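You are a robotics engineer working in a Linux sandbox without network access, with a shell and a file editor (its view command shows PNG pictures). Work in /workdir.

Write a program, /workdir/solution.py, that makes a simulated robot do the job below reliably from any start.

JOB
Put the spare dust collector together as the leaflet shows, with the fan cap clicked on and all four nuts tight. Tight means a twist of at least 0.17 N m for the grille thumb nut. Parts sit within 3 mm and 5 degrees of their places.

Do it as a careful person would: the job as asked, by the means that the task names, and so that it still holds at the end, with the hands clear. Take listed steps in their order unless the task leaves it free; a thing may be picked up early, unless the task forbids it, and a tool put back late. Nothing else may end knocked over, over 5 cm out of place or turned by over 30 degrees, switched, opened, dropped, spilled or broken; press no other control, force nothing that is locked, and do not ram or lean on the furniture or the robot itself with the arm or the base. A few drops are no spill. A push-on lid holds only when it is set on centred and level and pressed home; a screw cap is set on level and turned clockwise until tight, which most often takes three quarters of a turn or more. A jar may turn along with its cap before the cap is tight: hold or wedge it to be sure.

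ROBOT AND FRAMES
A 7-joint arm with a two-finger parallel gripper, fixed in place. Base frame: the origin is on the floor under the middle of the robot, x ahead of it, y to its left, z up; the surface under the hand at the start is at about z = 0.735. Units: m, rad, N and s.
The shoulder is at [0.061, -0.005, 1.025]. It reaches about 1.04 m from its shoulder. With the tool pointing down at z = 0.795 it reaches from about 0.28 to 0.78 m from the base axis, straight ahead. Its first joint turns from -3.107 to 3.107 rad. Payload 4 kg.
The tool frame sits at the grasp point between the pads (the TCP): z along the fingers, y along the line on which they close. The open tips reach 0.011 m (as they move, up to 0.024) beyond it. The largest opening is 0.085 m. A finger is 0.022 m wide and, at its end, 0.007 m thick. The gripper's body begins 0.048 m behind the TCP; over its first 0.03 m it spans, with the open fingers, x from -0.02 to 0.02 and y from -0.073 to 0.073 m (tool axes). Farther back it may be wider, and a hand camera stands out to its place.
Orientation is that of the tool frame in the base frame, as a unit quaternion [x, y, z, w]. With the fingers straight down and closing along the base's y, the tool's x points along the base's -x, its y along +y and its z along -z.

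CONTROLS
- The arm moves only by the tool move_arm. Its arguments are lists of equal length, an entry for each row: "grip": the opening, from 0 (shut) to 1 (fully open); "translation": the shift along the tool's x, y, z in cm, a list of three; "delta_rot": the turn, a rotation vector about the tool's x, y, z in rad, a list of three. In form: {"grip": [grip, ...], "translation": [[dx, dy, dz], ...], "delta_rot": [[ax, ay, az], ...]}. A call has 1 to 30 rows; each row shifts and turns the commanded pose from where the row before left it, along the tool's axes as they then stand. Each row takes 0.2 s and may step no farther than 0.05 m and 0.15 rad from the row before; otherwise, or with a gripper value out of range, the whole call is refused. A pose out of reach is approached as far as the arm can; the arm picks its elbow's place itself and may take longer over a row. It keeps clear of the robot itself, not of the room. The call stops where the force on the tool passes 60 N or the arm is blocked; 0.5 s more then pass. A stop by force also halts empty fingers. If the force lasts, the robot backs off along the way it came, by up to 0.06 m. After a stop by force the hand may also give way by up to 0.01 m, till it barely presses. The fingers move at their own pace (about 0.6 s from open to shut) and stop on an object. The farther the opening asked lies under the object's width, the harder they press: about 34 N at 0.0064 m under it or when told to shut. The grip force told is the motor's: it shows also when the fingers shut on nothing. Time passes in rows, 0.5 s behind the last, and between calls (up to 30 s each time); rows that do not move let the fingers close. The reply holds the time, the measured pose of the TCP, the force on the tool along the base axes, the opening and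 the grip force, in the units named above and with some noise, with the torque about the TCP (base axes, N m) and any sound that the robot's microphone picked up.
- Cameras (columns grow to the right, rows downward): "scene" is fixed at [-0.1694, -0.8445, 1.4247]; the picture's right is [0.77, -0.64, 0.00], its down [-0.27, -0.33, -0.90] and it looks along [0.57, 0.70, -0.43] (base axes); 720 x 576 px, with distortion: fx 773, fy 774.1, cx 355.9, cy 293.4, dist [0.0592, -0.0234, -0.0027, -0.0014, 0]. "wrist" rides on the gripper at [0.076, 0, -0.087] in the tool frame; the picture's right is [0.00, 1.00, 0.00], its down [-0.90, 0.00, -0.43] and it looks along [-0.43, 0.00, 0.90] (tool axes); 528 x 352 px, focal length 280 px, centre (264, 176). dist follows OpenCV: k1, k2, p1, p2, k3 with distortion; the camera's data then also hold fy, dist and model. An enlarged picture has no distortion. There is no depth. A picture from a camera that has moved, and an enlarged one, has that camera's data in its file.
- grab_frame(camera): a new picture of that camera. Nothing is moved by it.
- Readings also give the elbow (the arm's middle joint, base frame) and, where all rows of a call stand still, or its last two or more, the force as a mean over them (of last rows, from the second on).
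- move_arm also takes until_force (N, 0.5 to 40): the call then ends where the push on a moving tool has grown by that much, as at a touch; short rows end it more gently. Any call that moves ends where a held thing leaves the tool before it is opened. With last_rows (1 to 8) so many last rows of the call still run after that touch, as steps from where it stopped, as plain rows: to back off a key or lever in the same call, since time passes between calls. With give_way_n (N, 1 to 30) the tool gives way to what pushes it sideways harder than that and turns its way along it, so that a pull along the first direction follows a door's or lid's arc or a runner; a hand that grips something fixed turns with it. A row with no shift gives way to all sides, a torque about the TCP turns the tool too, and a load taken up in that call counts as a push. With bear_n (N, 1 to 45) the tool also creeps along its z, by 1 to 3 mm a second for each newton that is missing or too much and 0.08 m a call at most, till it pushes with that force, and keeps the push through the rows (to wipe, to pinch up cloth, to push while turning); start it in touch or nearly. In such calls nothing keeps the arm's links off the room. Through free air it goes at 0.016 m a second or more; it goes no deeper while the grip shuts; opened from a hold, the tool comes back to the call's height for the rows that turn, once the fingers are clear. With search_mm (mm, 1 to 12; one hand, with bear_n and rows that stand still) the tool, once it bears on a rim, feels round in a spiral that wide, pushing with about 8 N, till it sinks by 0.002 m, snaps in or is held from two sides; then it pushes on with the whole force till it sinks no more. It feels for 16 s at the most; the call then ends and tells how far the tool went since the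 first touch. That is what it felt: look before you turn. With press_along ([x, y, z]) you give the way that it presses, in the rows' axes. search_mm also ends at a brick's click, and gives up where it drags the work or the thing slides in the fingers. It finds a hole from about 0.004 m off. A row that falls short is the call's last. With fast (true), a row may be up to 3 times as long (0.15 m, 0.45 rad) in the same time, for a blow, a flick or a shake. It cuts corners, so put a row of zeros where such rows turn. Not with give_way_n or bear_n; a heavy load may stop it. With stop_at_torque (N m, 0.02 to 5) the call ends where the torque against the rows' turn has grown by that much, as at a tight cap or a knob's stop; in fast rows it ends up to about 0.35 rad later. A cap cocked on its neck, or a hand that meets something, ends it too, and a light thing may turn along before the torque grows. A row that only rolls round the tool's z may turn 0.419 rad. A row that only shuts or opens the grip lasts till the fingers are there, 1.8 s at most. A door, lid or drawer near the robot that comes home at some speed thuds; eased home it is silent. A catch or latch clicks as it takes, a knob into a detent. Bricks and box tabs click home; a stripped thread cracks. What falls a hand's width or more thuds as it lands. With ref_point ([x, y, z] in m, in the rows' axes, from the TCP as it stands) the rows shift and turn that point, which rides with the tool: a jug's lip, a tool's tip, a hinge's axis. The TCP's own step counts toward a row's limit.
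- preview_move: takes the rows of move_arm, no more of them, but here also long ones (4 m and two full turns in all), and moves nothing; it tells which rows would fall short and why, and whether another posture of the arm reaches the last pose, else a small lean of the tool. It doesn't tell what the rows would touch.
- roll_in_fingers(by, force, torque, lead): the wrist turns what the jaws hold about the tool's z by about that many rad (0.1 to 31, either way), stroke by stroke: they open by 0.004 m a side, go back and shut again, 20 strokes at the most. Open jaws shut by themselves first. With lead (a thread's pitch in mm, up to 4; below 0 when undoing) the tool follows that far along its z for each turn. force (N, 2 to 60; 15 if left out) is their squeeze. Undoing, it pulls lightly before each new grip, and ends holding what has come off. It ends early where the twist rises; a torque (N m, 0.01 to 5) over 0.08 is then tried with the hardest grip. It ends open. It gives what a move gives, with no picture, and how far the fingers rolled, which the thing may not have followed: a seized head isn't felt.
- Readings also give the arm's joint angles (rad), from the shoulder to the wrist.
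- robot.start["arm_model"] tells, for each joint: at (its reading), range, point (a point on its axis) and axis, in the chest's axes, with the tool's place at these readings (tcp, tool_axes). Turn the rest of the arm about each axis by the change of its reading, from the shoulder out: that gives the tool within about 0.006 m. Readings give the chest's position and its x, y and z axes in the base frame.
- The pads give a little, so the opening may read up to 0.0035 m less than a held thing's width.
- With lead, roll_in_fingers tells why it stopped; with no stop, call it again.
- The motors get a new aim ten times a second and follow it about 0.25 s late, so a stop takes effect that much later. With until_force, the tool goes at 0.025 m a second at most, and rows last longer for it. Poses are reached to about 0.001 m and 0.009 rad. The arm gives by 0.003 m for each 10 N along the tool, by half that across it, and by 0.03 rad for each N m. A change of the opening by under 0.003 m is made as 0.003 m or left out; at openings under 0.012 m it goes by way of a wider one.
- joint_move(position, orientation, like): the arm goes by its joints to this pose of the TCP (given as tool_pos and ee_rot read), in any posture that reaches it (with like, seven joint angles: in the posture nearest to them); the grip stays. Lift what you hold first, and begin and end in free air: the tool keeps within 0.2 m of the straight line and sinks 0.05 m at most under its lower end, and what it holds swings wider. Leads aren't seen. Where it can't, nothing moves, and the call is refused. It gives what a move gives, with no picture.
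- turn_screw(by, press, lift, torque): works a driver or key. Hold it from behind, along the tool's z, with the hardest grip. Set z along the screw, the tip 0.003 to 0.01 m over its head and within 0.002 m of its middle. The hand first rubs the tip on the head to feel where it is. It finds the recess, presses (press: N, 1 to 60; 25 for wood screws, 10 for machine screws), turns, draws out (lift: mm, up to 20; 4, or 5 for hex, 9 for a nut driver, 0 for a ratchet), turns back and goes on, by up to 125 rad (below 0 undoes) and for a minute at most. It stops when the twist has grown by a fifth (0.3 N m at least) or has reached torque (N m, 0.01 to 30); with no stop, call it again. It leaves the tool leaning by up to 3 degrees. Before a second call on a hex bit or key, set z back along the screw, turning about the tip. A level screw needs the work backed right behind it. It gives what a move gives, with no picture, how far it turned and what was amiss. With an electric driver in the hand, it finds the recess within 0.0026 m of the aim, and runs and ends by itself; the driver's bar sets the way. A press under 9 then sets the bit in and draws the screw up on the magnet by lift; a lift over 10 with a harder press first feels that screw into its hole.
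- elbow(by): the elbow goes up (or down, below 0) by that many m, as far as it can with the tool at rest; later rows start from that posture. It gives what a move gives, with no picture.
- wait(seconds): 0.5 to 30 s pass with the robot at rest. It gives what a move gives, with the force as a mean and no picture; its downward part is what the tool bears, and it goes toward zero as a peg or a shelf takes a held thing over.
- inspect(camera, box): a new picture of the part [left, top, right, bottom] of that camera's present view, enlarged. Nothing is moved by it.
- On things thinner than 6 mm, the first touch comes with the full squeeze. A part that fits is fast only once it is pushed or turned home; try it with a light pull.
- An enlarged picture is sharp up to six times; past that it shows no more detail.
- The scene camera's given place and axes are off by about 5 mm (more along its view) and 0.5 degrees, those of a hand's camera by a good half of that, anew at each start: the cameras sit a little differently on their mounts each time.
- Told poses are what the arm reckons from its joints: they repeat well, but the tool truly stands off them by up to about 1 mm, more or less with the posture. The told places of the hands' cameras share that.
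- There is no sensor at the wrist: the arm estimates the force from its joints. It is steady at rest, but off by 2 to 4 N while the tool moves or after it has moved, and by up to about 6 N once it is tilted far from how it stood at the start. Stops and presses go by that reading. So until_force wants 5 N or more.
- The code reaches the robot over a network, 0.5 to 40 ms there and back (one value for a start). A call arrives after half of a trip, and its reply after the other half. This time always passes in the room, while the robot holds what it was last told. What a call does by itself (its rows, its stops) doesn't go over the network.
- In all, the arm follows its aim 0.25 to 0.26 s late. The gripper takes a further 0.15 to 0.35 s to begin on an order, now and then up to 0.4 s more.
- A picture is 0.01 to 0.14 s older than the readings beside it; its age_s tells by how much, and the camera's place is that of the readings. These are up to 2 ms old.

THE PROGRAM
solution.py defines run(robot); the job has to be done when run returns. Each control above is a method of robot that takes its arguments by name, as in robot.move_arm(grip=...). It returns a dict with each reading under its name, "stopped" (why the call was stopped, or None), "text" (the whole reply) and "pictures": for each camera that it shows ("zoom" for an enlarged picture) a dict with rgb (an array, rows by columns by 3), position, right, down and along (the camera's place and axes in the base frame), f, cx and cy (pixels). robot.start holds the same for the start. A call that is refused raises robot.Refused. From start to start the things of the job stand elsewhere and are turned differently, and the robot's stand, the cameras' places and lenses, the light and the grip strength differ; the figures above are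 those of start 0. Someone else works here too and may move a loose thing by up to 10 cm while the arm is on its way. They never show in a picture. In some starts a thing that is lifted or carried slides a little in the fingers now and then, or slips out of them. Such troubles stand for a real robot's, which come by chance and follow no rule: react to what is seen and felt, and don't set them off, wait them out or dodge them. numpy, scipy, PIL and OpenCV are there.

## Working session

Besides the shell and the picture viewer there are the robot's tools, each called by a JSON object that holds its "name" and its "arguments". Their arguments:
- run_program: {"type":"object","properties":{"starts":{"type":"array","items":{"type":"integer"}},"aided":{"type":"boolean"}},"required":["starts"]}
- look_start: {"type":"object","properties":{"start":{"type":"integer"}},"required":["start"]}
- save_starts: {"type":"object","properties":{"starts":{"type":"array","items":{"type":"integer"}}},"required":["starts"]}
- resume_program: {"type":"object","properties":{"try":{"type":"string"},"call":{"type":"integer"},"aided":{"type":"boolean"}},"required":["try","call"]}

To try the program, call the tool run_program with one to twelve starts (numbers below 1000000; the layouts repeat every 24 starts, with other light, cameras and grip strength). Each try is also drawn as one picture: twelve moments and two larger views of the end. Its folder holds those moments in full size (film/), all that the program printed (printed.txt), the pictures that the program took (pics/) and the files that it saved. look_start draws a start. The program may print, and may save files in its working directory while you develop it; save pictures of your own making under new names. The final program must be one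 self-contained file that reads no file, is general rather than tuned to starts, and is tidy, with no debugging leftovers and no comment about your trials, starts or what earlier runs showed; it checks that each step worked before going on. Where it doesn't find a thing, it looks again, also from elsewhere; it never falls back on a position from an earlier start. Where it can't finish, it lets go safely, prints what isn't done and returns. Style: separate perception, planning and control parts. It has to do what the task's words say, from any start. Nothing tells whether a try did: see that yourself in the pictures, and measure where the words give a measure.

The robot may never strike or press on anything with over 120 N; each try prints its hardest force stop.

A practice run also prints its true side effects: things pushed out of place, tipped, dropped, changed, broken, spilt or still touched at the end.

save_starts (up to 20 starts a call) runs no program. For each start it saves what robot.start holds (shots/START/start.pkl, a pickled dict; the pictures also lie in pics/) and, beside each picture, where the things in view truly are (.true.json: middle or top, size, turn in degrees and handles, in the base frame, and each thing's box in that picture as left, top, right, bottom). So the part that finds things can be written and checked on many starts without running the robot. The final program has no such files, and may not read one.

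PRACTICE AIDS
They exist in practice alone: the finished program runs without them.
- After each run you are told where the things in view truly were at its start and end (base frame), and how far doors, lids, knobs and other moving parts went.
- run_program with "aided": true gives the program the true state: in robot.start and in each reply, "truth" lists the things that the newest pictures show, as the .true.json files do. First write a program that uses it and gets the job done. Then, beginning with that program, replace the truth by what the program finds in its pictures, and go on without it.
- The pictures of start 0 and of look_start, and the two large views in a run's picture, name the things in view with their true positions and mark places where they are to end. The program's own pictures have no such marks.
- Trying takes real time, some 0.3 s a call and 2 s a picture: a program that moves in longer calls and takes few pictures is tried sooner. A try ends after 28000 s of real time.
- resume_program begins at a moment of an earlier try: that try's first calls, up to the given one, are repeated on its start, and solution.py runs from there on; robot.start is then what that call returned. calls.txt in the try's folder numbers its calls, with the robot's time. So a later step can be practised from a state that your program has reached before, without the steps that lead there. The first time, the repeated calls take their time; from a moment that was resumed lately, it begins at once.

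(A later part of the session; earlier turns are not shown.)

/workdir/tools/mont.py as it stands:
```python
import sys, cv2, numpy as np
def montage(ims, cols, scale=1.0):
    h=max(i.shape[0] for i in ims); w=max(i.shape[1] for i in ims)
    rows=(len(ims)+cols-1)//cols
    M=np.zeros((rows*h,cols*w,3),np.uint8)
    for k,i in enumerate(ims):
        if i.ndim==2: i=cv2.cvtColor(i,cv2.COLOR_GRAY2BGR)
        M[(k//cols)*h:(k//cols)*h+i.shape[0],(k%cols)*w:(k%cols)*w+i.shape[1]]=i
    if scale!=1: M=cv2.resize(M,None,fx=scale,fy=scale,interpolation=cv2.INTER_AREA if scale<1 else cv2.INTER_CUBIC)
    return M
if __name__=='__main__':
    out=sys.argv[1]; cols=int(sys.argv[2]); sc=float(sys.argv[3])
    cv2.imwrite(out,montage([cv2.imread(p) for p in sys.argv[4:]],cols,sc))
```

```bash
cd /workdir; cat src/a_head.py src/k_arm.py
```

```text
"""Assembles the spare dust collector in the order of its leaflet.

Sections: geometry, part models, perception, planning, control, the job.
Lengths are in metres unless they are multiplied by MM; angles are in radians.
"""
import itertools
import math

import cv2
import numpy as np
from scipy.optimize import least_squares
from scipy.spatial.transform import Rotation

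MM = 0.001
UP = np.array([0.0, 0.0, 1.0])
TABLE = 0.735


# =============================================================================
# Geometry
# =============================================================================

def turn(vector):
    """Rotation matrix of a rotation vector."""
    return cv2.Rodrigues(np.asarray(vector, float))[0]


def turn_of(matrix):
    """Rotation vector of a rotation matrix."""
    return Rotation.from_matrix(matrix).as_rotvec()


def yawed(angle):
    return turn([0.0, 0.0, angle])


def unit(vectors):
    vectors = np.asarray(vectors, float)
    return vectors / np.maximum(np.linalg.norm(vectors, axis=-1, keepdims=True), 1e-12)


def norm(vector):
    return math.hypot(*vector)


def wrap(angle, period=2 * math.pi):
    return (angle + period / 2) % period - period / 2


def turn_between(a, b):
    """The smallest rotation that takes direction a to direction b."""
    axis = np.cross(a, b)
    if norm(axis) < 1e-9 and np.dot(a, b) < 0:
        return turn(math.pi * unit(np.cross(a, [0.6, 0.8, 0.0])))
    return turn(unit(axis) * math.atan2(norm(axis), np.dot(a, b)))


class Pose:
    """A rigid placement: rotation R and position p."""

    def __init__(self, p=(0.0, 0.0, 0.0), R=None):
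        self.p = np.array(p, float)
        self.R = np.eye(3) if R is None else np.array(R, float)

    @staticmethod
    def flat(x, y, z, yaw=0.0):
        return Pose((x, y, z), yawed(yaw))

    def __matmul__(self, other):
        return Pose(self.p + self.R @ other.p, self.R @ other.R)

    def __call__(self, points):
        return np.asarray(points) @ self.R.T + self.p

    def inverse(self):
        return Pose(-self.R.T @ self.p, self.R.T)

    def shifted(self, shift):
        return Pose(self.p + shift, self.R)

    def raised(self, height):
        return self.shifted(height * UP)

    def turned(self, vector, about=None):
        """Turned by a rotation vector about a point, both in the outer frame."""
        about = self.p if about is None else np.asarray(about)
        rotation = turn(vector)
        return Pose(about + rotation @ (self.p - about), rotation @ self.R)

    def toward(self, other, share):
        return Pose(self.p + share * (other.p - self.p),
                    self.R @ turn(share * turn_of(self.R.T @ other.R)))

    @property
    def yaw(self):
        return math.atan2(self.R[1, 0] - self.R[0, 1], self.R[0, 0] + self.R[1, 1])

    @property
    def tilt(self):
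        return math.acos(min(1.0, max(-1.0, self.R[2, 2])))


# =============================================================================
# Control
# =============================================================================

class Setback(Exception):
    """A step went wrong in a way that trying it anew may mend."""


class Arm:
    """Moves the tool along poses of the base frame and keeps the latest readings."""

    def __init__(self, robot, scene):
        self.robot, self.scene = robot, scene
        self.reach = Reach(robot.start)
        self.lens = robot.start["pictures"]["wrist"]
        self.seat, self.mount, self.pictures = CAMERA, Pose(), 0
        self.opening, self.heard = OPENING, ""
        self.read(robot.start)
        self.aim = self.pose

    def call(self, name, **arguments):
        try:
            return getattr(self.robot, name)(**arguments)
        except self.robot.Refused as refusal:
            raise Setback(f"the robot refused a call ({refusal})") from refusal

    def read(self, reply):
        self.text = reply["text"]
        self.pose = Pose(reply["tool_pos"], Rotation.from_quat(reply["ee_rot"]).as_matrix())
        self.joints = np.array(reply["joint angles"])
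        self.width = reply["width"]
        self.force = np.array(reply.get("mean force", reply["wrist_force"]))
        self.moment = np.array(reply["moment"])
        self.stopped = reply.get("stopped") or ("out of reach" if "out of reach" in self.text else "")
        self.heard += "".join(line for line in self.text.splitlines() if line.startswith("heard"))

    def rows(self, poses, **options):
        """One call that runs through the poses. Returns whether it ran to its end."""
        shifts, turns, last = [], [], self.aim
        for pose in poses:
            shifts.append((last.R.T @ (pose.p - last.p) * 100).tolist())
            turns.append(turn_of(last.R.T @ pose.R).tolist())
            last = pose
        grip = float(np.clip(self.opening / OPENING, 0, 1))
        self.read(self.call("move_arm", grip=[grip] * len(poses), translation=shifts,
                            delta_rot=turns, **options))
        if self.stopped or "bear_n" in options or "give_way_n" in options:
            self.aim = self.pose
        elif options or norm(self.pose.p - last.p) > 3 * MM or last is self.aim:
            self.aim = last
        else:
            # Rows add to a commanded pose that is never told: keep the record of it from drifting.
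            self.aim = last.toward(self.pose, 0.25)
        return not self.stopped

    def follow(self, corners, step=30 * MM, swing=0.13, **options):
        """Go through the poses in rows of at most that step and swing."""
        poses, last = [], self.aim
        for corner in corners:
            count = max(1, math.ceil(norm(corner.p - last.p) / step - 1e-6),
                        math.ceil(norm(turn_of(last.R.T @ corner.R)) / swing - 1e-6))
            poses += [last.toward(corner, (k + 1) / count) for k in range(count)]
            last = corner
        return all(self.rows(poses[k:k + 30], **options) for k in range(0, len(poses), 30))

    def travel(self, tool, height=TRAVEL_HEIGHT + 30 * MM, load=None):
        """Go to a pose by way of a height for the TCP."""
        for _ in range(2):
            if self.follow(route(self.scene, self.reach, self.aim, tool, height, load), 48 * MM, 0.148):
                return
            if self.stopped != "out of reach":
                break
            self.unwind()
        raise Setback("the arm was stopped on its way")

    def unwind(self):
        """Rise well over the table and take the plain posture, elbow up, that the plans count on."""
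        height = TABLE + 0.32
        if self.pose.p[2] < height - 0.08:
            self.follow([self.reach.drawn_in(self.aim.raised(rise))
                         for rise in np.linspace(0, height - 0.08 - self.aim.p[2], 5)[1:]])
        point = self.reach.point(self.reach.bearing(self.pose.p), 0.48, height)
        tool = self.reach.upright(point, math.copysign(1.5, self.joints[6]))
        self.order("joint_move", position=tool.p.tolist(), like=self.reach.joints(tool).tolist(),
                   orientation=Rotation.from_matrix(tool.R).as_quat().tolist())

    def rest(self, rows=2, **options):
        return self.rows([self.aim] * rows, **options)

    def set_opening(self, opening):
        self.opening = min(max(opening, 0.0), OPENING)
        self.rest(1)

    def order(self, name, **arguments):
        """One of the robot's own routines, after which the tool is held where it stands."""
        self.read(self.call(name, **arguments))
        self.aim = self.pose

    def picture(self, points=None, margin=0.0):
        """An enlarged picture that holds the points, or the widest one clear of the fingers."""
        size = np.array(self.lens["rgb"].shape[1::-1])
        middle, width = size * (0.5, 0.32), 0.636 * size[0]
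        if points is not None:
            local = (self.pose @ self.seat @ self.mount).inverse()(points)
            scale = self.lens["f"] / np.maximum(local[:, 2:], 0.02)
            pixels = (self.lens["cx"], self.lens["cy"]) + scale * local[:, :2]
            low = np.clip((pixels - margin * scale).min(0), 0, size)
            high = np.clip((pixels + margin * scale).max(0), 0, size)
            middle, width = (low + high) / 2, max(((high - low) / size).max(), 1 / 6) * size[0]
        extent = size * min(6 * math.ceil(width / 6), size[0]) // size[0]
        corner = np.clip(middle - extent / 2, 0, size - extent).astype(int)
        box = np.r_[corner, corner + extent].tolist()
        picture = self.call("inspect", camera="wrist", box=box)["pictures"]["zoom"]
        self.pictures += 1
        self.seat = self.seat.toward(self.pose.inverse() @ camera_pose(picture), 1 / (self.pictures + 2))
        return View(picture, self.mount, self.width, self.seat)
```

```bash
cd /workdir; cat src/m_hand.py
```

```text
STROKE_SPIN = 2.6


class Hand:
    """Takes parts, carries them, sets them down and turns nuts."""

    def __init__(self, arm, scene, observer):
        self.arm, self.reach, self.scene, self.observer = arm, arm.reach, scene, observer
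        self.held = self.grasp = self.anchor = self.origin = None

    def sync(self, tool):
        """Move the held part along with the tool."""
        if self.held is not None:
            self.held.carry(tool @ self.anchor.inverse())
            self.anchor = tool

    def holds(self):
        """Whether something keeps the fingers from closing as far as they were told to."""
        return self.held is not None and self.arm.width > (self.grasp.grip.width + self.arm.opening) / 2

    def tool_for(self, place):
        """The tool pose that puts the held part at a place."""
        return place @ self.held.pose.inverse() @ self.anchor

    def approach(self, part, grasp):
        """Come over a part and measure it from right above."""
        tool = hovering(part.pose @ grasp.tool, grasp.opening)
        above = self.reach.drawn_in(tool.shifted(0.7 * (part.middle - tool(CAMERA.p)) * (1, 1, 0)))
        others = self.scene.near(above.p, 0.15)
        if min(self.scene.clearance(above.toward(tool, share), grasp.opening, others)
               for share in (0.0, 0.3, 0.6)) < 10 * MM:
            above = self.reach.drawn_in(above.raised(TRAVEL_HEIGHT + 25 * MM - above.p[2]))
        self.arm.opening = grasp.opening
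        self.arm.travel(above)
        part.covariance = resting(part.kind, 3)
        found, view = self.observer.sight(part, part.covariance)
        if found.support < 0.6:
            raise Setback(f"the {part.kind.name} is not where it was")
        part.fuse(found, view)

    def take(self, part, grasp):
        self.approach(part, grasp)
        tool = part.pose @ grasp.tool
        over = hovering(tool, grasp.opening)
        self.arm.travel(over, max(over.p[2], self.arm.aim.p[2]))
        if not self.arm.follow([tool], 5 * MM, until_force=7):
            self.scene.ground.mark(footprints(tool, grasp.opening))
            raise Setback(f"the fingers met something beside the {part.kind.name}")
        found, view = self.observer.sight(part, part.covariance + resting(part.kind, 2, 1))
        if found.support < 0.45:
            raise Setback(f"the {part.kind.name} is not between the fingers")
        part.fuse(found, view)
        self.arm.set_opening(grasp.grip.width - grasp.grip.squeeze)
        self.held, self.grasp, self.anchor, self.origin = part, grasp, view.tool, tool
        self.centre_held()

    def centre_held(self):
        """The pads have pushed the part to their middle and squared it up."""
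        part, tool, grip = self.held, self.anchor, self.grasp.grip
        pinch = part.pose(np.r_[grip.at, grip.floor + 4 * MM])
        across = part.pose.R @ self.grasp.square.R[:, 1]
        part.pose = part.pose.turned(turn_of(turn_between(across, tool.R[:, 1])), pinch)
        part.pose = part.pose.shifted(tool.R[:, 1] * ((tool.p - pinch) @ tool.R[:, 1]))
        loose = 1 + 20 * abs(self.grasp.skew)
        part.covariance = part.covariance + loose ** 2 * spread((0.25, 0.4, 0.25), (0.4, 0.6, 0.6), tool.R)

    def lift(self):
        self.arm.follow([self.arm.aim.raised(20 * MM)], 8 * MM)
        self.check_held()

    def check_held(self):
        """Look at the part in the fingers and take note of how it sits there."""
        part = self.held
        self.sync(self.arm.pose)
        view = self.arm.picture(part.pose(part.kind.skin), 8 * MM)
        self.sync(view.tool)
        for scale in (1, 2.5):
            slide = scale ** 2 * spread((2.5, 0.7, 3.5), (1.5, 5, 2), view.tool.R)
            found = self.observer.match(part, view, part.covariance + slide)
            if found.support > 0.6:
                break
        if found.support < 0.45 or not self.holds():
            raise Setback(f"the {part.kind.name} has left the fingers")
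        if part.surprise(found, view) > 3.5:
            part.covariance = part.covariance + slide
        part.fuse(found, view)

    def carry(self, place):
        """Bring the held part over the other things to a place."""
        skin = self.held.pose(self.held.kind.skin)
        try:
            self.arm.travel(self.tool_for(place), TRAVEL_HEIGHT + self.anchor.p[2] - skin[:, 2].min(),
                            self.anchor.inverse()(skin))
        finally:
            self.sync(self.arm.pose)

    def move(self, place):
        """Bring the held part straight to a place nearby."""
        arrived = self.arm.follow([self.reach.drawn_in(self.tool_for(place))], 15 * MM, 0.08)
        self.sync(self.arm.pose)
        if not arrived:
            raise Setback(f"the {self.held.kind.name} was stopped on its way")

    def lower(self, place, marks, force=7):
        """Go down to a place, slowly past the marked heights. Returns the height that is left."""
        target = self.tool_for(place)
        height, poses = self.arm.aim.p[2] - target.p[2], []
        while height > -1.5 * MM:
            slow = any(-4 * MM < height - mark < 7 * MM for mark in marks)
            height = max(height - (1.5 if slow else 5) * MM, -1.5 * MM)
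            poses.append(target.raised(height))
        self.arm.follow(poses, until_force=force)
        self.sync(self.arm.pose)
        return self.arm.pose.p[2] - target.p[2]

    def let_go(self):
        self.arm.set_opening(self.grasp.grip.width + 6 * MM)
        self.held = None
        self.rise(60 * MM)

    def rise(self, height):
        self.arm.follow([self.reach.drawn_in(self.arm.aim.raised(share * height))
                         for share in (0.15, 0.35, 0.65, 1.0)])

    def put_back(self):
        """Set what the fingers may still hold down where it was taken."""
        if self.holds():
            self.carry((self.origin @ self.anchor.inverse() @ self.held.pose).raised(30 * MM))
            self.arm.follow([self.origin], 2 * MM, until_force=7)
            self.sync(self.arm.pose)
            self.let_go()
        self.held = None

    def click(self, place):
        """Press the held cap home, at last with the shut fingertips. Returns whether it clicked."""
        self.arm.heard = ""
        for force in (22, 38):
            if not self.arm.heard:
                self.arm.follow([self.tool_for(place.raised(-(2 + 0.35 * force) * MM))], MM, until_force=force)
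        self.let_go()
        if not self.arm.heard:
            top = place((0, 0, CAP.height))
            tool = Pose(top - self.arm.aim.R[:, 2] * tip_reach(0), self.arm.aim.R)
            self.arm.set_opening(0)
            self.arm.follow([tool.raised(10 * MM)])
            self.arm.follow([tool.raised(-4 * MM)], MM, until_force=8)
            self.arm.follow([self.arm.aim.raised(-15 * MM)], MM)
            self.rise(75 * MM)
        return bool(self.arm.heard)

    def roll(self, angle, swing=0.41):
        """Turn the tool about its own axis, clockwise from above for an angle over 0."""
        count = math.ceil(abs(angle) / swing)
        if not self.arm.rows([self.arm.aim @ Pose(R=yawed(angle * (k + 1) / count)) for k in range(count)]):
            raise Setback("the hand was stopped in its turn")

    def straddle(self, stud):
        """Come down with open fingers round the nut on a stud."""
        self.arm.opening = 36 * MM
        self.arm.travel(self.reach.drawn_in(screwing_pose(self.reach, stud, STROKE_SPIN, 25 * MM)))

    def run_down(self, stud, strokes):
        """Turn a nut with a light grip, which slips once the nut is down."""
        if not self.arm.follow([screwing_pose(self.reach, stud, STROKE_SPIN, MM)], 4 * MM, until_force=7):
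            raise Setback("the fingers met something beside the nut")
        for _ in range(strokes):
            self.arm.set_opening(21.5 * MM)
            self.arm.follow([screwing_pose(self.reach, stud, STROKE_SPIN)])
            self.roll(2 * STROKE_SPIN)
            self.arm.set_opening(32 * MM)
            self.arm.follow([screwing_pose(self.reach, stud, -STROKE_SPIN, MM)])
            self.roll(-2 * STROKE_SPIN)

    def tighten(self, stud):
        """Give a nut a last twist with the hardest grip. Returns whether that met the torque."""
        self.arm.follow([screwing_pose(self.reach, stud, STROKE_SPIN)])
        self.arm.set_opening(0)
        self.roll(0.4, 0.1)
        self.arm.set_opening(32 * MM)
        self.arm.order("roll_in_fingers", by=0.6, torque=0.24, lead=1.0)
        self.arm.opening = 36 * MM
        return "rose to the torque" in self.arm.text
```

```bash
cd /workdir; cat src/p_job.py
```

```text
# =============================================================================
# The job
# =============================================================================

TRIES = 5


class Failure(Exception):
    """The job cannot be taken any further."""


class Seat:
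    """Where the leaflet puts a part: at a point of its base part (sizes in mm).

    Counted from there, the part is brought to the height `rise`, first meets the assembly at
    `entry` and is let go at `short`.
    """

    def __init__(self, kind, base, at, rise, entry, short=0.0):
        self.kind, self.base, self.at = kind, base, Pose(np.array(at) * MM)
        self.rise, self.entry, self.short = rise * MM, entry * MM, short * MM
        self.part, self.done = None, False


def leaflet():
    return [Seat(MOTOR, HOUSING, (0, 0, 11.5), 30, 7.5),
            Seat(FAN, MOTOR, (0, 0, 20), 40, 23),
            Seat(CAP, MOTOR, (0, 0, 37), 25, 6),
            *[Seat(SLEEVE, HOUSING, (x, y, 11.5), 100, 87.5, 15.5) for x, y in STUDS],
            Seat(FRAME, HOUSING, (0, 0, 61.5), 50, 37.5),
            *[Seat(FILTER, FRAME, (x, 0, 5), 45, 5) for x in (-36, 36)],
            Seat(GRILLE, FRAME, (0, 0, 23), 27, 14.5),
            *[Seat(NUT, GRILLE, (x, y, 3), 24, 11.5, 6.3) for x, y in STUDS],
            Seat(REST, GRILLE, (0, 62, 3), 25, 10.7)]


class Job:
    """Takes the leaflet's steps in their order and tries a step anew after a setback."""

    def __init__(self, robot):
        self.scene = Scene()
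        self.arm = Arm(robot, self.scene)
        self.reach, self.start = self.arm.reach, self.arm.pose.p
        self.observer = Observer(self.arm, self.scene)
        self.hand = Hand(self.arm, self.scene, self.observer)
        self.seats = leaflet()
        self.part = None

    def do(self):
        self.arm.unwind()
        self.attempt(self.find_housing)
        self.attempt(self.find_parts)
        self.attempt(self.bring_housing_near)
        for seat in self.seats:
            self.attempt(self.fit, seat)
            if seat.kind is NUT:
                self.attempt(self.screw, seat)
            seat.done = True

    def attempt(self, step, *arguments):
        for left in reversed(range(TRIES)):
            try:
                self.recover()
                step(*arguments)
                self.part = None
                return
            except Setback as setback:
                if not left:
                    raise Failure(str(setback)) from setback

    def recover(self):
        """After a setback, free the hand and find the part that it was working on."""
        part = self.part
        if part is None:
            return
        self.hand.put_back()
        self.hand.rise(max(0.0, TRAVEL_HEIGHT + 30 * MM - self.arm.pose.p[2]))
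        self.arm.set_opening(50 * MM)
        if part.fitted:
            self.observer.seek_assembly(self.hand.sync)
        elif part in self.scene.parts and not self.observer.confirm(part):
            self.scene.parts.remove(part)
            self.observer.survey([part.kind], part.middle)
        self.part = None

    def fitted(self, kind):
        return self.scene.of_kind(kind, True)[0]

    def place_of(self, seat):
        return self.fitted(seat.base).pose @ seat.at

    def find_housing(self):
        self.scene.parts = []
        if not self.observer.survey([HOUSING], self.reach.point(0.15, 0.57, TABLE)):
            raise Failure("the housing was not found")
        housing = self.scene.parts[0]
        self.observer.study(housing)
        housing.fitted = True
        self.observer.find_stand(housing)

    def find_parts(self):
        self.scene.ground = Ground()
        self.observer.survey(KINDS)
        self.scene.ground.known = [self.start, *(part.middle for part in self.scene.parts)]

    def bring_housing_near(self):
        """Slide the housing toward the base if a nut could not be turned where it stands."""
        housing = self.fitted(HOUSING)
        if studs_in_reach(self.reach, housing.pose):
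            return
        self.part = housing
        places = nearer_places(self.scene, self.reach, housing)[:3]
        transfers = (plan_transfer(self.scene, self.reach, housing, [place], 0.0, True) for place in places)
        transfer = next(filter(None, transfers), None)
        if transfer is None:
            raise Failure("the housing cannot be brought within reach")
        self.hand.take(housing, transfer.grasp)
        self.arm.follow([self.hand.tool_for(transfer.place)], 4 * MM, 0.03, until_force=20)
        self.hand.sync(self.arm.pose)
        housing.pose = Pose.flat(*housing.pose.p[:2], TABLE, housing.pose.yaw)
        self.hand.let_go()
        self.observer.seek_assembly(self.hand.sync)
        if not studs_in_reach(self.reach, housing.pose):
            raise Setback("the housing is still too far off")

    def choose(self, seat):
        """The loose part to take for a seat and how, after bringing one nearer if need be."""
        if not self.scene.of_kind(seat.kind, False) and not self.observer.survey([seat.kind]):
            raise Failure(f"no {seat.kind.name} was found")
        for _ in range(3):
            places = seat.kind.alike(self.place_of(seat).raised(seat.short), 12)
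            plans = [(part, plan_transfer(self.scene, self.reach, part, places, seat.rise - seat.short, False))
                     for part in self.scene.of_kind(seat.kind, False)]
            plans = [plan for plan in plans if plan[1] is not None]
            if plans:
                return min(plans, key=lambda plan: plan[1].cost)
            self.fetch(seat.kind)
        raise Failure(f"the {seat.kind.name} cannot be taken")

    def fetch(self, kind):
        """Set a part down on a free spot, where it can be taken squarely."""
        for part in self.scene.of_kind(kind, False):
            if not free_spots(self.scene, self.reach, part):
                self.observer.map_ground(survey_points(self.scene, self.reach, (0.42, 0.6), 1.0, 0.22))
            spots = free_spots(self.scene, self.reach, part)[:2]
            places = [Pose.flat(*spot, k * math.pi / 6) for spot in spots for k in range(12)]
            transfer = plan_transfer(self.scene, self.reach, part, places, 60 * MM, True)
            if transfer is not None:
                break
        else:
            raise Failure(f"the {kind.name} is out of reach")
        self.part = part
        self.hand.take(part, transfer.grasp)
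        self.hand.lift()
        self.hand.carry(transfer.place.raised(30 * MM))
        self.hand.check_held()
        self.hand.move(transfer.place.raised(15 * MM))
        self.hand.lower(transfer.place, [0.0, 4 * MM])
        self.hand.let_go()
        part.pose = Pose.flat(*part.pose.p[:2], TABLE + 2 * MM, part.pose.yaw)

    def measure_seat(self, seat):
        """Measure the assembly from over a seat, looking past a wide part on both sides."""
        base, part = self.fitted(seat.base), self.hand.held
        if part is None or part.kind.radius < 80 * MM:
            return self.observer.follow_assembly(base)
        seen, middle = False, part.pose
        for side in (-1, 1):
            self.hand.move(middle.shifted(side * 55 * MM * self.arm.aim.R[:, 1] * (1, 1, 0)))
            seen |= self.observer.follow_assembly(base, not seen)
        return seen

    def fit(self, seat):
        part, transfer = self.choose(seat)
        self.part = part
        turned = self.place_of(seat).raised(seat.short).inverse() @ transfer.place

        def place(height):
            return self.place_of(seat).raised(height) @ turned

        self.hand.take(part, transfer.grasp)
        self.hand.lift()
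        clear = max(seat.rise, TABLE + 111 * MM - place(0).p[2])
        for _ in range(3):
            self.hand.carry(place(clear))
            self.hand.check_held()
            if self.measure_seat(seat):
                break
            self.observer.seek_assembly(self.hand.sync)
        else:
            raise Setback(f"the seat of the {seat.kind.name} does not show")
        self.hand.move(place(clear))
        if clear > seat.rise + 5 * MM:
            self.hand.move(place(seat.rise))
            self.measure_seat(seat)
        self.insert(seat, place)
        if seat.kind is not CAP:
            self.hand.let_go()
        elif not self.hand.click(place(0)):
            raise Setback("the fan cap did not click")
        self.check_fitted(seat, part)

    def insert(self, seat, place):
        """Lower the held part into its seat; where it catches, look again and try beside that."""
        slack = (4 if seat.kind is CAP else 2.2) * MM
        marks = [seat.entry - seat.short, 0.0]
        for offset in np.array([(0, 0), (0, 0), (1, 0), (-0.5, 0.87), (-0.5, -0.87)]) * 1.1 * MM:
            self.hand.move(place(seat.entry + 7 * MM).shifted(np.r_[offset, 0]))
            left = self.hand.lower(place(seat.short).shifted(np.r_[offset, 0]), marks)
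            if left < slack:
                return
            self.hand.move(self.hand.held.pose.raised(seat.rise - seat.short - left))
            self.hand.check_held()
            self.measure_seat(seat)
            self.hand.move(place(seat.rise))
        raise Setback(f"the {seat.kind.name} does not go into its seat")

    def check_fitted(self, seat, part):
        """Look whether the part that was let go lies in its seat."""
        height = seat.short if seat.kind is NUT else 0.0
        place = self.place_of(seat).raised(height)
        part.pose = place @ Pose(R=yawed(wrap(part.pose.yaw - place.yaw, seat.kind.period or math.tau)))
        part.covariance = spread((0.7, 0.7, 2.5), (0.7, 0.7, 2))
        for again in (False, True):
            if again and not self.observer.look_at(part.middle, 0.18 + part.kind.radius):
                break
            found, view = self.observer.sight(part, part.covariance)
            if found.support > 0.5 and norm(change_between(part.kind, part.pose, found.pose)[:3]) < 3 * MM:
                part.covariance = spread(0.5, 0.4)
                part.fuse(found, view)
                part.fitted, seat.part = True, part
                return
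        raise Setback(f"the {seat.kind.name} does not lie in its seat")

    def screw(self, seat):
        """Run a nut down its stud and tighten it."""
        nut = self.part = seat.part
        for strokes in (8, 2, 3, 7):
            self.hand.straddle(self.place_of(seat).p)
            if not self.measure_seat(seat):
                raise Setback("the grille does not show")
            self.hand.run_down(self.place_of(seat).p, strokes)
            self.measure_seat(seat)
            nut.pose = self.place_of(seat).raised(2 * MM)
            found, _ = self.observer.sight(nut, spread((0.4, 0.4, 3), (0.4, 0.4, 10)))
            down = found.support > 0.5 and found.pose.p[2] - self.place_of(seat).p[2] < 1.5 * MM
            tight = down and self.hand.tighten(self.place_of(seat).p)
            self.hand.rise(25 * MM)
            if tight:
                nut.pose = self.place_of(seat)
                return
        raise Setback("a nut does not get tight")

    def withdraw(self):
        """Put down whatever is held and take the hand clear of the work."""
        try:
            self.hand.put_back()
            self.arm.set_opening(max(self.arm.opening, 36 * MM))
            self.arm.unwind()
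        except Setback as setback:
            print(f"The hand could not be cleared: {setback}.")


def run(robot):
    job = Job(robot)
    try:
        job.do()
    except Failure as failure:
        print(f"Stopped because {failure}.")
    job.withdraw()
    left = [seat.kind.name for seat in job.seats if not seat.done]
    print(f"Not done: {', '.join(left)}." if left else "The dust collector is assembled.")
```

```bash
cd /workdir; cat src/l_observer.py dev/debug.py; cat tools/build.sh tools/dev.py
```

```text
# Camera distance, spin, and the arcs' radii, span and spacing, for a first and a closer search.
SURVEYS = ((0.42, 1.57, (0.53, 0.80), 0.85, 0.17), (0.32, -1.57, (0.40, 0.62, 0.84), 1.15, 0.15))


class Observer:
    """Brings the hand camera to things and keeps the scene's estimates up to date."""

    def __init__(self, arm, scene):
        self.arm, self.reach, self.scene = arm, arm.reach, scene

    def match(self, part, view, search):
        others = [(other.kind, other.pose) for other in self.scene.near(part.middle, 0.13, [part])]
        return match(part.kind, view, part.pose, search, others)

    def sight(self, part, search, margin=8 * MM):
        """Take a picture of a part from where the camera is and lay its model on it."""
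        view = self.arm.picture(part.pose(part.kind.skin), margin)
        return self.match(part, view, search), view

    def look_at(self, point, distance, spins=None, look=-UP):
        if spins is None:
            spin = self.reach.lean_and_spin(self.arm.aim)[1]
            spins = sorted((0.0, -1.3, 1.3, -2.3, 2.3), key=lambda other: abs(other - spin))
        tool = viewpoint(self.scene, self.reach, point, distance, spins, look)
        if tool is not None:
            self.arm.travel(tool)
        return tool is not None

    def confirm(self, part):
        """Whether a closer look shows the part where it is thought to be."""
        if not self.look_at(part.middle, 0.2 + part.kind.radius):
            return False
        part.covariance = resting(part.kind, 4, 3)
        found, view = self.sight(part, part.covariance, 12 * MM)
        if found.support < 0.6 or not has_tones(part.kind, found.pose, view):
            return False
        part.fuse(found, view)
        return True

    def search(self, kinds, points, distance, spins=None, thorough=False):
        """Look at the points for missing parts of these kinds. Returns whether all are found."""
        def wanted():
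            return [kind for kind in self.scene.missing() if kind in kinds]

        seen = []
        for point in points:
            if wanted() and self.look_at(point, distance, spins):
                view = self.arm.picture()
                self.scene.ground.add(view)
                seen += [one for kind in wanted() for one in sightings(kind, view)]
                while not thorough and (chosen := self.scene.pick_out(seen)):
                    seen.remove(chosen[0])
                    if self.confirm(chosen[0]):
                        self.scene.parts.append(chosen[0])
        self.scene.parts += self.scene.pick_out(seen)
        return not wanted()

    def survey(self, kinds, near=None):
        """Search the whole table, or outward from a point, and then more closely."""
        for distance, spin, *arcs in SURVEYS:
            points = survey_points(self.scene, self.reach, *arcs)
            if near is not None:
                points = [near, *sorted(points, key=lambda point: norm(point - near))]
            if self.search(kinds, points, distance, (spin, -spin), thorough=near is None):
                return True
        return False

    def map_ground(self, points):
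        for point in points:
            if self.look_at(point, 0.42, (1.57, -1.57)):
                self.scene.ground.add(self.arm.picture())

    def find_stand(self, housing):
        """Measure the leaflet's stand, which leans behind the housing, from pairs of views."""
        for offset in (0.0, 0.3, -0.3):
            views = []
            for side in (-0.05, 0.05):
                bearing = self.reach.bearing(housing.middle) + offset + side
                point = self.reach.point(bearing, self.reach.radius(housing.middle) + 0.25, TABLE + 0.13)
                if self.look_at(point, 0.44, (0.0,), unit(0.62 * yawed(bearing)[:, 0] - UP)):
                    views.append(self.arm.picture([point], 0.22))
            if len(views) == 2:
                self.scene.stand = leaflet_stand(stereo_points(*views))
                if self.scene.stand is not None:
                    return

    def study(self, housing):
        """Go round the housing to calibrate the camera and to tell the wall with the switch."""
        seen, signs = [], np.zeros(4)
        for slant in (0.55, 0.8):
            outward = [housing.pose.yaw + (k - 1) * math.pi / 2 for k in range(4)]
            sides = [wrap(angle - self.reach.bearing(housing.middle)) for angle in outward]
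            spin = self.reach.lean_and_spin(self.arm.aim)[1]
            for k in np.argsort(np.array(sides) * -math.copysign(1, spin)):
                look = -math.sin(slant) * yawed(outward[k])[:, 0] - math.cos(slant) * UP
                if self.look_at(housing.middle, 0.33, [np.clip(sides[k], -2.3, 2.3)], look):
                    found, view = self.sight(housing, spread(5, 1.5), 15 * MM)
                    found = match(HOUSING, view, found.pose, spread(2, 1))
                    if found.support > 0.6:
                        seen.append((view, found))
                        signs += [wall_sign(wall, view) for wall in HOUSING.alike(found.pose)]
            if len(seen) >= 3 and (signs.max() > 0 or (signs < 0).sum() == 3):
                self.arm.mount, pose = calibrate(housing.pose, seen)
                housing.pose = HOUSING.alike(pose)[signs.argmax()]
                return
        raise Setback("the housing does not show well enough")

    def move_assembly(self, base, before):
        """Move all that is fitted along with one of its parts."""
        motion = base.pose @ before.inverse()
        for part in self.scene.parts:
            if part.fitted and part is not base:
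                part.carry(motion)

    def follow_assembly(self, base, anew=True):
        """Measure a fitted part, and so the whole assembly. Returns whether it showed."""
        if anew:
            base.covariance = spread((3, 3, 0.5), (0.15, 0.15, 2))
        before = base.pose
        found, view = self.sight(base, spread((3, 3, 1.5), (0.5, 0.5, 2)), 5 * MM)
        if found.support < 0.55 or found.share < 0.05:
            return False
        base.fuse(found, view)
        self.move_assembly(base, before)
        return True

    def seek_assembly(self, sync):
        """Find the assembly by its topmost wide part after it has been moved."""
        top = [part for kind in (HOUSING, FRAME, GRILLE) for part in self.scene.of_kind(kind, True)][-1]
        before = top.pose
        for spin in (1.3, -1.3, 0.0):
            if not self.look_at(top.middle, 0.4, [spin]):
                continue
            sync(self.arm.pose)
            view = self.arm.picture(top.pose(top.kind.skin), 0.1)
            inside = [(part.kind, before.inverse() @ part.pose) for part in self.scene.parts
                      if part.fitted and part is not top]
            guesses = [Pose(pose.p, yawed(before.yaw + wrap(pose.yaw - before.yaw, math.pi / 2)))
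                       for pose in proposals(top.kind, view, before.p[2], 3)]
            found = max((match(top.kind, view, guess, spread((2, 2, 1), (0.3, 0.3, 3)),
                               [(kind, guess @ pose) for kind, pose in inside])
                         for guess in [before, *guesses]), key=lambda found: found.support)
            if found.support > 0.6 and found.share > 0.2:
                top.pose = Pose.flat(*found.pose.p[:2], before.p[2], found.pose.yaw)
                self.move_assembly(top, before)
                return
        raise Setback("the housing is not to be seen")


# ---- dev only ----
import pickle, time, functools
np.set_printoptions(suppress=True, linewidth=200, precision=2)
TK={'dust collector housing':HOUSING,'fan motor':MOTOR,'fan wheel':FAN,'fan cap':CAP,'wrist rest':REST,'pleated filter':FILTER,'grille thumb nut':NUT,'spacer sleeve':SLEEVE,'filter frame':FRAME,'slotted grille':GRILLE}
def tpose(t): return Pose.flat(t['centre'][0],t['centre'][1],t['foot_top_z'][0] if t['tilt']<1 else t['centre'][2]-0.009,np.radians(t['yaw']))
DEV={'n':0,'pic':0,'truth':None,'t':0}
def fmt(p): return f'[{p.p[0]*1000:.1f} {p.p[1]*1000:.1f} {(p.p[2]-TABLE)*1000:.1f} y{math.degrees(p.yaw):.1f} t{math.degrees(p.tilt):.1f}]'
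LOG=open('log.txt','w'); T0=time.time()
def say(*a): print(f'#{DEV["n"]} t{DEV["t"]:.0f} r{time.time()-T0:.0f}',*a,file=LOG,flush=True)
_read=Arm.read
def read(self,reply):
    _read(self,reply); DEV['t']=reply['t']; DEV['reply']=reply
    extra=[l for l in self.text.split('\n') if l.split(':')[0] not in('t','tool_pos','ee_rot','wrist_force','moment','width','finger_force','joint angles','elbow','chest position','chest axes','mean force',"joints allow a turn about the tool's z of")]
    if extra and not reply.get('pictures'): say('   TEXT',' / '.join(extra)[:400],'F',self.force,'w',round(self.width*1000,1))
Arm.read=read
_picture=Arm.picture
def picture(self,*a,**k):
    v=_picture(self,*a,**k); DEV['pic']+=1; v.n=DEV['n']
    pickle.dump(dict(pic={k:x for k,x in DEV['last']['pictures']['zoom'].items() if k!='rgb'},mount=(self.mount.p,self.mount.R),seat=(self.seat.p,self.seat.R),width=self.width,truth=DEV['last'].get('truth')),open(f'v{v.n:03d}.pkl','wb'))
    return v
Arm.picture=picture
_omatch=Observer.match
def omatch(self,part,view,search):
    f=_omatch(self,part,view,search)
    c=change_between(part.kind,part.pose,f.pose)
    say(f'  match v{view.n} {part.kind.name}: sup {f.support:.2f} share {f.share:.2f} d',c[:3]*1000,np.degrees(c[3:]),'surprise %.1f'%(part.surprise(f,view) if f.covariance is not None else -1),fmt(f.pose))
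    im=np.ascontiguousarray(view.image[...,::-1].astype(np.uint8))
    others=[(o.kind,o.pose) for o in self.scene.near(part.middle,0.13,[part])]
    P,px,n,sh=model_edges(part.kind,f.pose,view,others)
    if len(P):
        off,g=view.nearest_edges(px,n,3.0)
        for p,gg,o in zip(px,g,off): cv2.circle(im,tuple(np.round(p*8).astype(int)),7,(0,200,0) if gg and abs(o)<1.8 else (0,0,255),-1,cv2.LINE_AA,3)
    cv2.putText(im,f'{view.n} {part.kind.name} {f.support:.2f}',(4,14),0,0.5,(255,0,255),1,cv2.LINE_AA)
    cv2.imwrite(f'm{view.n:03d}_{part.kind.name.split()[-1]}.jpg',im)
    pickle.dump(dict(kind=part.kind.name,guess=(part.pose.p,part.pose.R),search=search,found=(f.pose.p,f.pose.R),others=[(k.name,p.p,p.R) for k,p in others]),open(f'm{view.n:03d}_{part.kind.name.split()[-1]}.pkl','wb'))
    return f
Observer.match=omatch
def traced(cls,name,show=None):
    fn=getattr(cls,name)
    @functools.wraps(fn)
    def w(self,*a,**k):
        try: r=fn(self,*a,**k)
        except Setback as e:
            say(f'{name} SETBACK',e); raise
        say(name,show(self,r,*a,**k) if show else '')
        return r
    setattr(cls,name,w)
traced(Hand,'take',lambda s,r,part,g:f'{part.kind.name} pitch {math.degrees(g.pitch):.0f} skew {math.degrees(g.skew):.0f} at {g.grip.at*1000} w {s.arm.width*1000:.1f} ff {DEV["reply"]["finger_force"]} in-hand offset {(g.square@s.anchor.inverse()@part.pose).p*1000} {np.degrees(turn_of((g.square@s.anchor.inverse()@part.pose).R))} q {s.arm.joints}')
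def truth_near(kind,p):
    c=[t for t in DEV['truth'] or [] if TK.get(t['name']) is kind]
    if not c: return ''
    t=min(c,key=lambda t:norm(np.array(t['centre'])-p)); return f"TRUE {np.array(t['centre'])*1000-(0,0,735)} foot {t['foot_top_z'][0]*1000-735:.0f} yaw {t['yaw']} tilt {t['tilt']}"
traced(Job,'fit',lambda s,r,seat:f'DONE {seat.kind.name} {fmt(seat.part.pose)} '+truth_near(seat.kind,seat.part.middle))
traced(Job,'screw',lambda s,r,seat:f'DONE {fmt(s.fitted(HOUSING).pose)} '+truth_near(NUT,seat.part.middle)+' '+truth_near(HOUSING,seat.part.middle))
traced(Job,'fetch',lambda s,r,kind:f'{fmt(s.part.pose)}')
traced(Job,'find_housing',lambda s,r:f'{fmt(s.fitted(HOUSING).pose)} mount {s.arm.mount.p*1000} stand {s.scene.stand and (s.scene.stand.place.p,s.scene.stand.half,np.degrees(s.scene.stand.place.tilt))}')
traced(Job,'find_parts',lambda s,r:(pickle.dump(dict(parts=[(p.kind.name,p.pose.p,p.pose.R) for p in s.scene.parts],ground=s.scene.ground.map,stand=s.scene.stand and (s.scene.stand.place.p,s.scene.stand.place.R,s.scene.stand.half)),open('scene.pkl','wb')),' '.join(f'{p.kind.name[-4:]}{fmt(p.pose)}' for p in s.scene.parts))[1])
traced(Job,'bring_housing_near',lambda s,r:fmt(s.fitted(HOUSING).pose))
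traced(Observer,'seek_assembly'); traced(Observer,'confirm',lambda s,r,p:f'{r} {p.kind.name} {fmt(p.pose)} '+truth_near(p.kind,p.middle)); traced(Hand,'put_back'); traced(Arm,'unwind',lambda s,r:f'{s.joints}')
traced(Hand,'click',lambda s,r,p:f'{r}'); traced(Hand,'tighten',lambda s,r,p:f'{r}'); traced(Hand,'run_down',lambda s,r,*a:f'q {s.arm.joints}')
traced(Hand,'roll',lambda s,r,a,*b:f'{a:.1f} F {s.arm.force} Mz {s.arm.moment[2]:.2f} w {s.arm.width*1000:.1f} ff {DEV["reply"]["finger_force"]}')
_run=run
def run(robot):
    try: _run(robot)
    except Exception:
        import traceback; say('CRASH',traceback.format_exc()); print('CRASH')
traced(Hand,'lower',lambda s,r,place,*a,**k:f'left {r*1000:.1f} F {s.arm.force} lateral {(s.held.pose.p-place.p)[:2]*1000}')

class Spy:
    def __init__(self,robot):
        self._r=robot; self.start=dict(robot.start); self.Refused=robot.Refused
        if 'wrist' not in self.start.get('pictures',{}): self.start['pictures']={'wrist':dict(rgb=np.zeros((352,528,3)),f=279.5,cx=264.,cy=176.)}
    def __getattr__(self,name):
        fn=getattr(self._r,name)
        def w(**k):
            DEV['n']+=1; r=fn(**k); DEV['last']=r
            if r.get('pictures') and 'truth' in r: DEV['truth']=r['truth']
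            return r
        return w
_init=Arm.__init__
Arm.__init__=lambda self,robot,scene:_init(self,Spy(robot),scene)
#!/bin/bash
# usage: build.sh [extra dev file]
cd /workdir; cat src/[a-y]_*.py "$@" > solution.py; python3 -m py_compile solution.py && wc -l solution.py
import sys,pickle,json,os,glob,time
sys.path.insert(0,'/workdir/tools')
from mont import montage
for f in sorted(glob.glob('/workdir/src/[a-y]_*.py')): exec(compile(open(f).read(),f,'exec'))
np.set_printoptions(suppress=True,linewidth=200,precision=2)
TK={'dust collector housing':HOUSING,'fan motor':MOTOR,'fan wheel':FAN,'fan cap':CAP,'wrist rest':REST,'pleated filter':FILTER,'grille thumb nut':NUT,'spacer sleeve':SLEEVE,'filter frame':FRAME,'slotted grille':GRILLE}
def tpose(t): return Pose.flat(t['centre'][0],t['centre'][1],t['foot_top_z'][0] if t['tilt']<1 else t['centre'][2]-0.009,np.radians(t['yaw']))
def draw(view,items,scale=2,others=()):
    im=cv2.resize(view.image[...,::-1].astype(np.uint8),None,fx=scale,fy=scale,interpolation=cv2.INTER_CUBIC)
    for kind,pose in items:
        P,px,n,sh=model_edges(kind,pose,view,others)
        if len(P)==0: continue
        off,f=view.nearest_edges(px,n,2.0)
        for p,g,o in zip(px,f,off): cv2.circle(im,tuple(np.round((p+0.5)*scale*8-4).astype(int)),9,(0,200,0) if g and abs(o)<1.2 else (0,0,255),-1,cv2.LINE_AA,3)
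    return im
from PIL import Image
def load_view(run,n):
    d=pickle.load(open(f'{run}/v{n:03d}.pkl','rb')); pic=dict(d['pic']); pic['rgb']=np.array(Image.open(sorted(glob.glob(f'{run}/pics/*_zoom.png'),key=lambda f:int(os.path.basename(f).split('_')[0]))[view_numbers(run).index(n)]).convert('RGB'))
    v=View(pic,Pose(*d['mount']),d['width'],Pose(*d['seat'])); v.n=n; v.truth=d.get('truth'); return v
def view_numbers(run): return sorted(int(os.path.basename(f)[1:-4]) for f in glob.glob(f'{run}/v*.pkl'))
```

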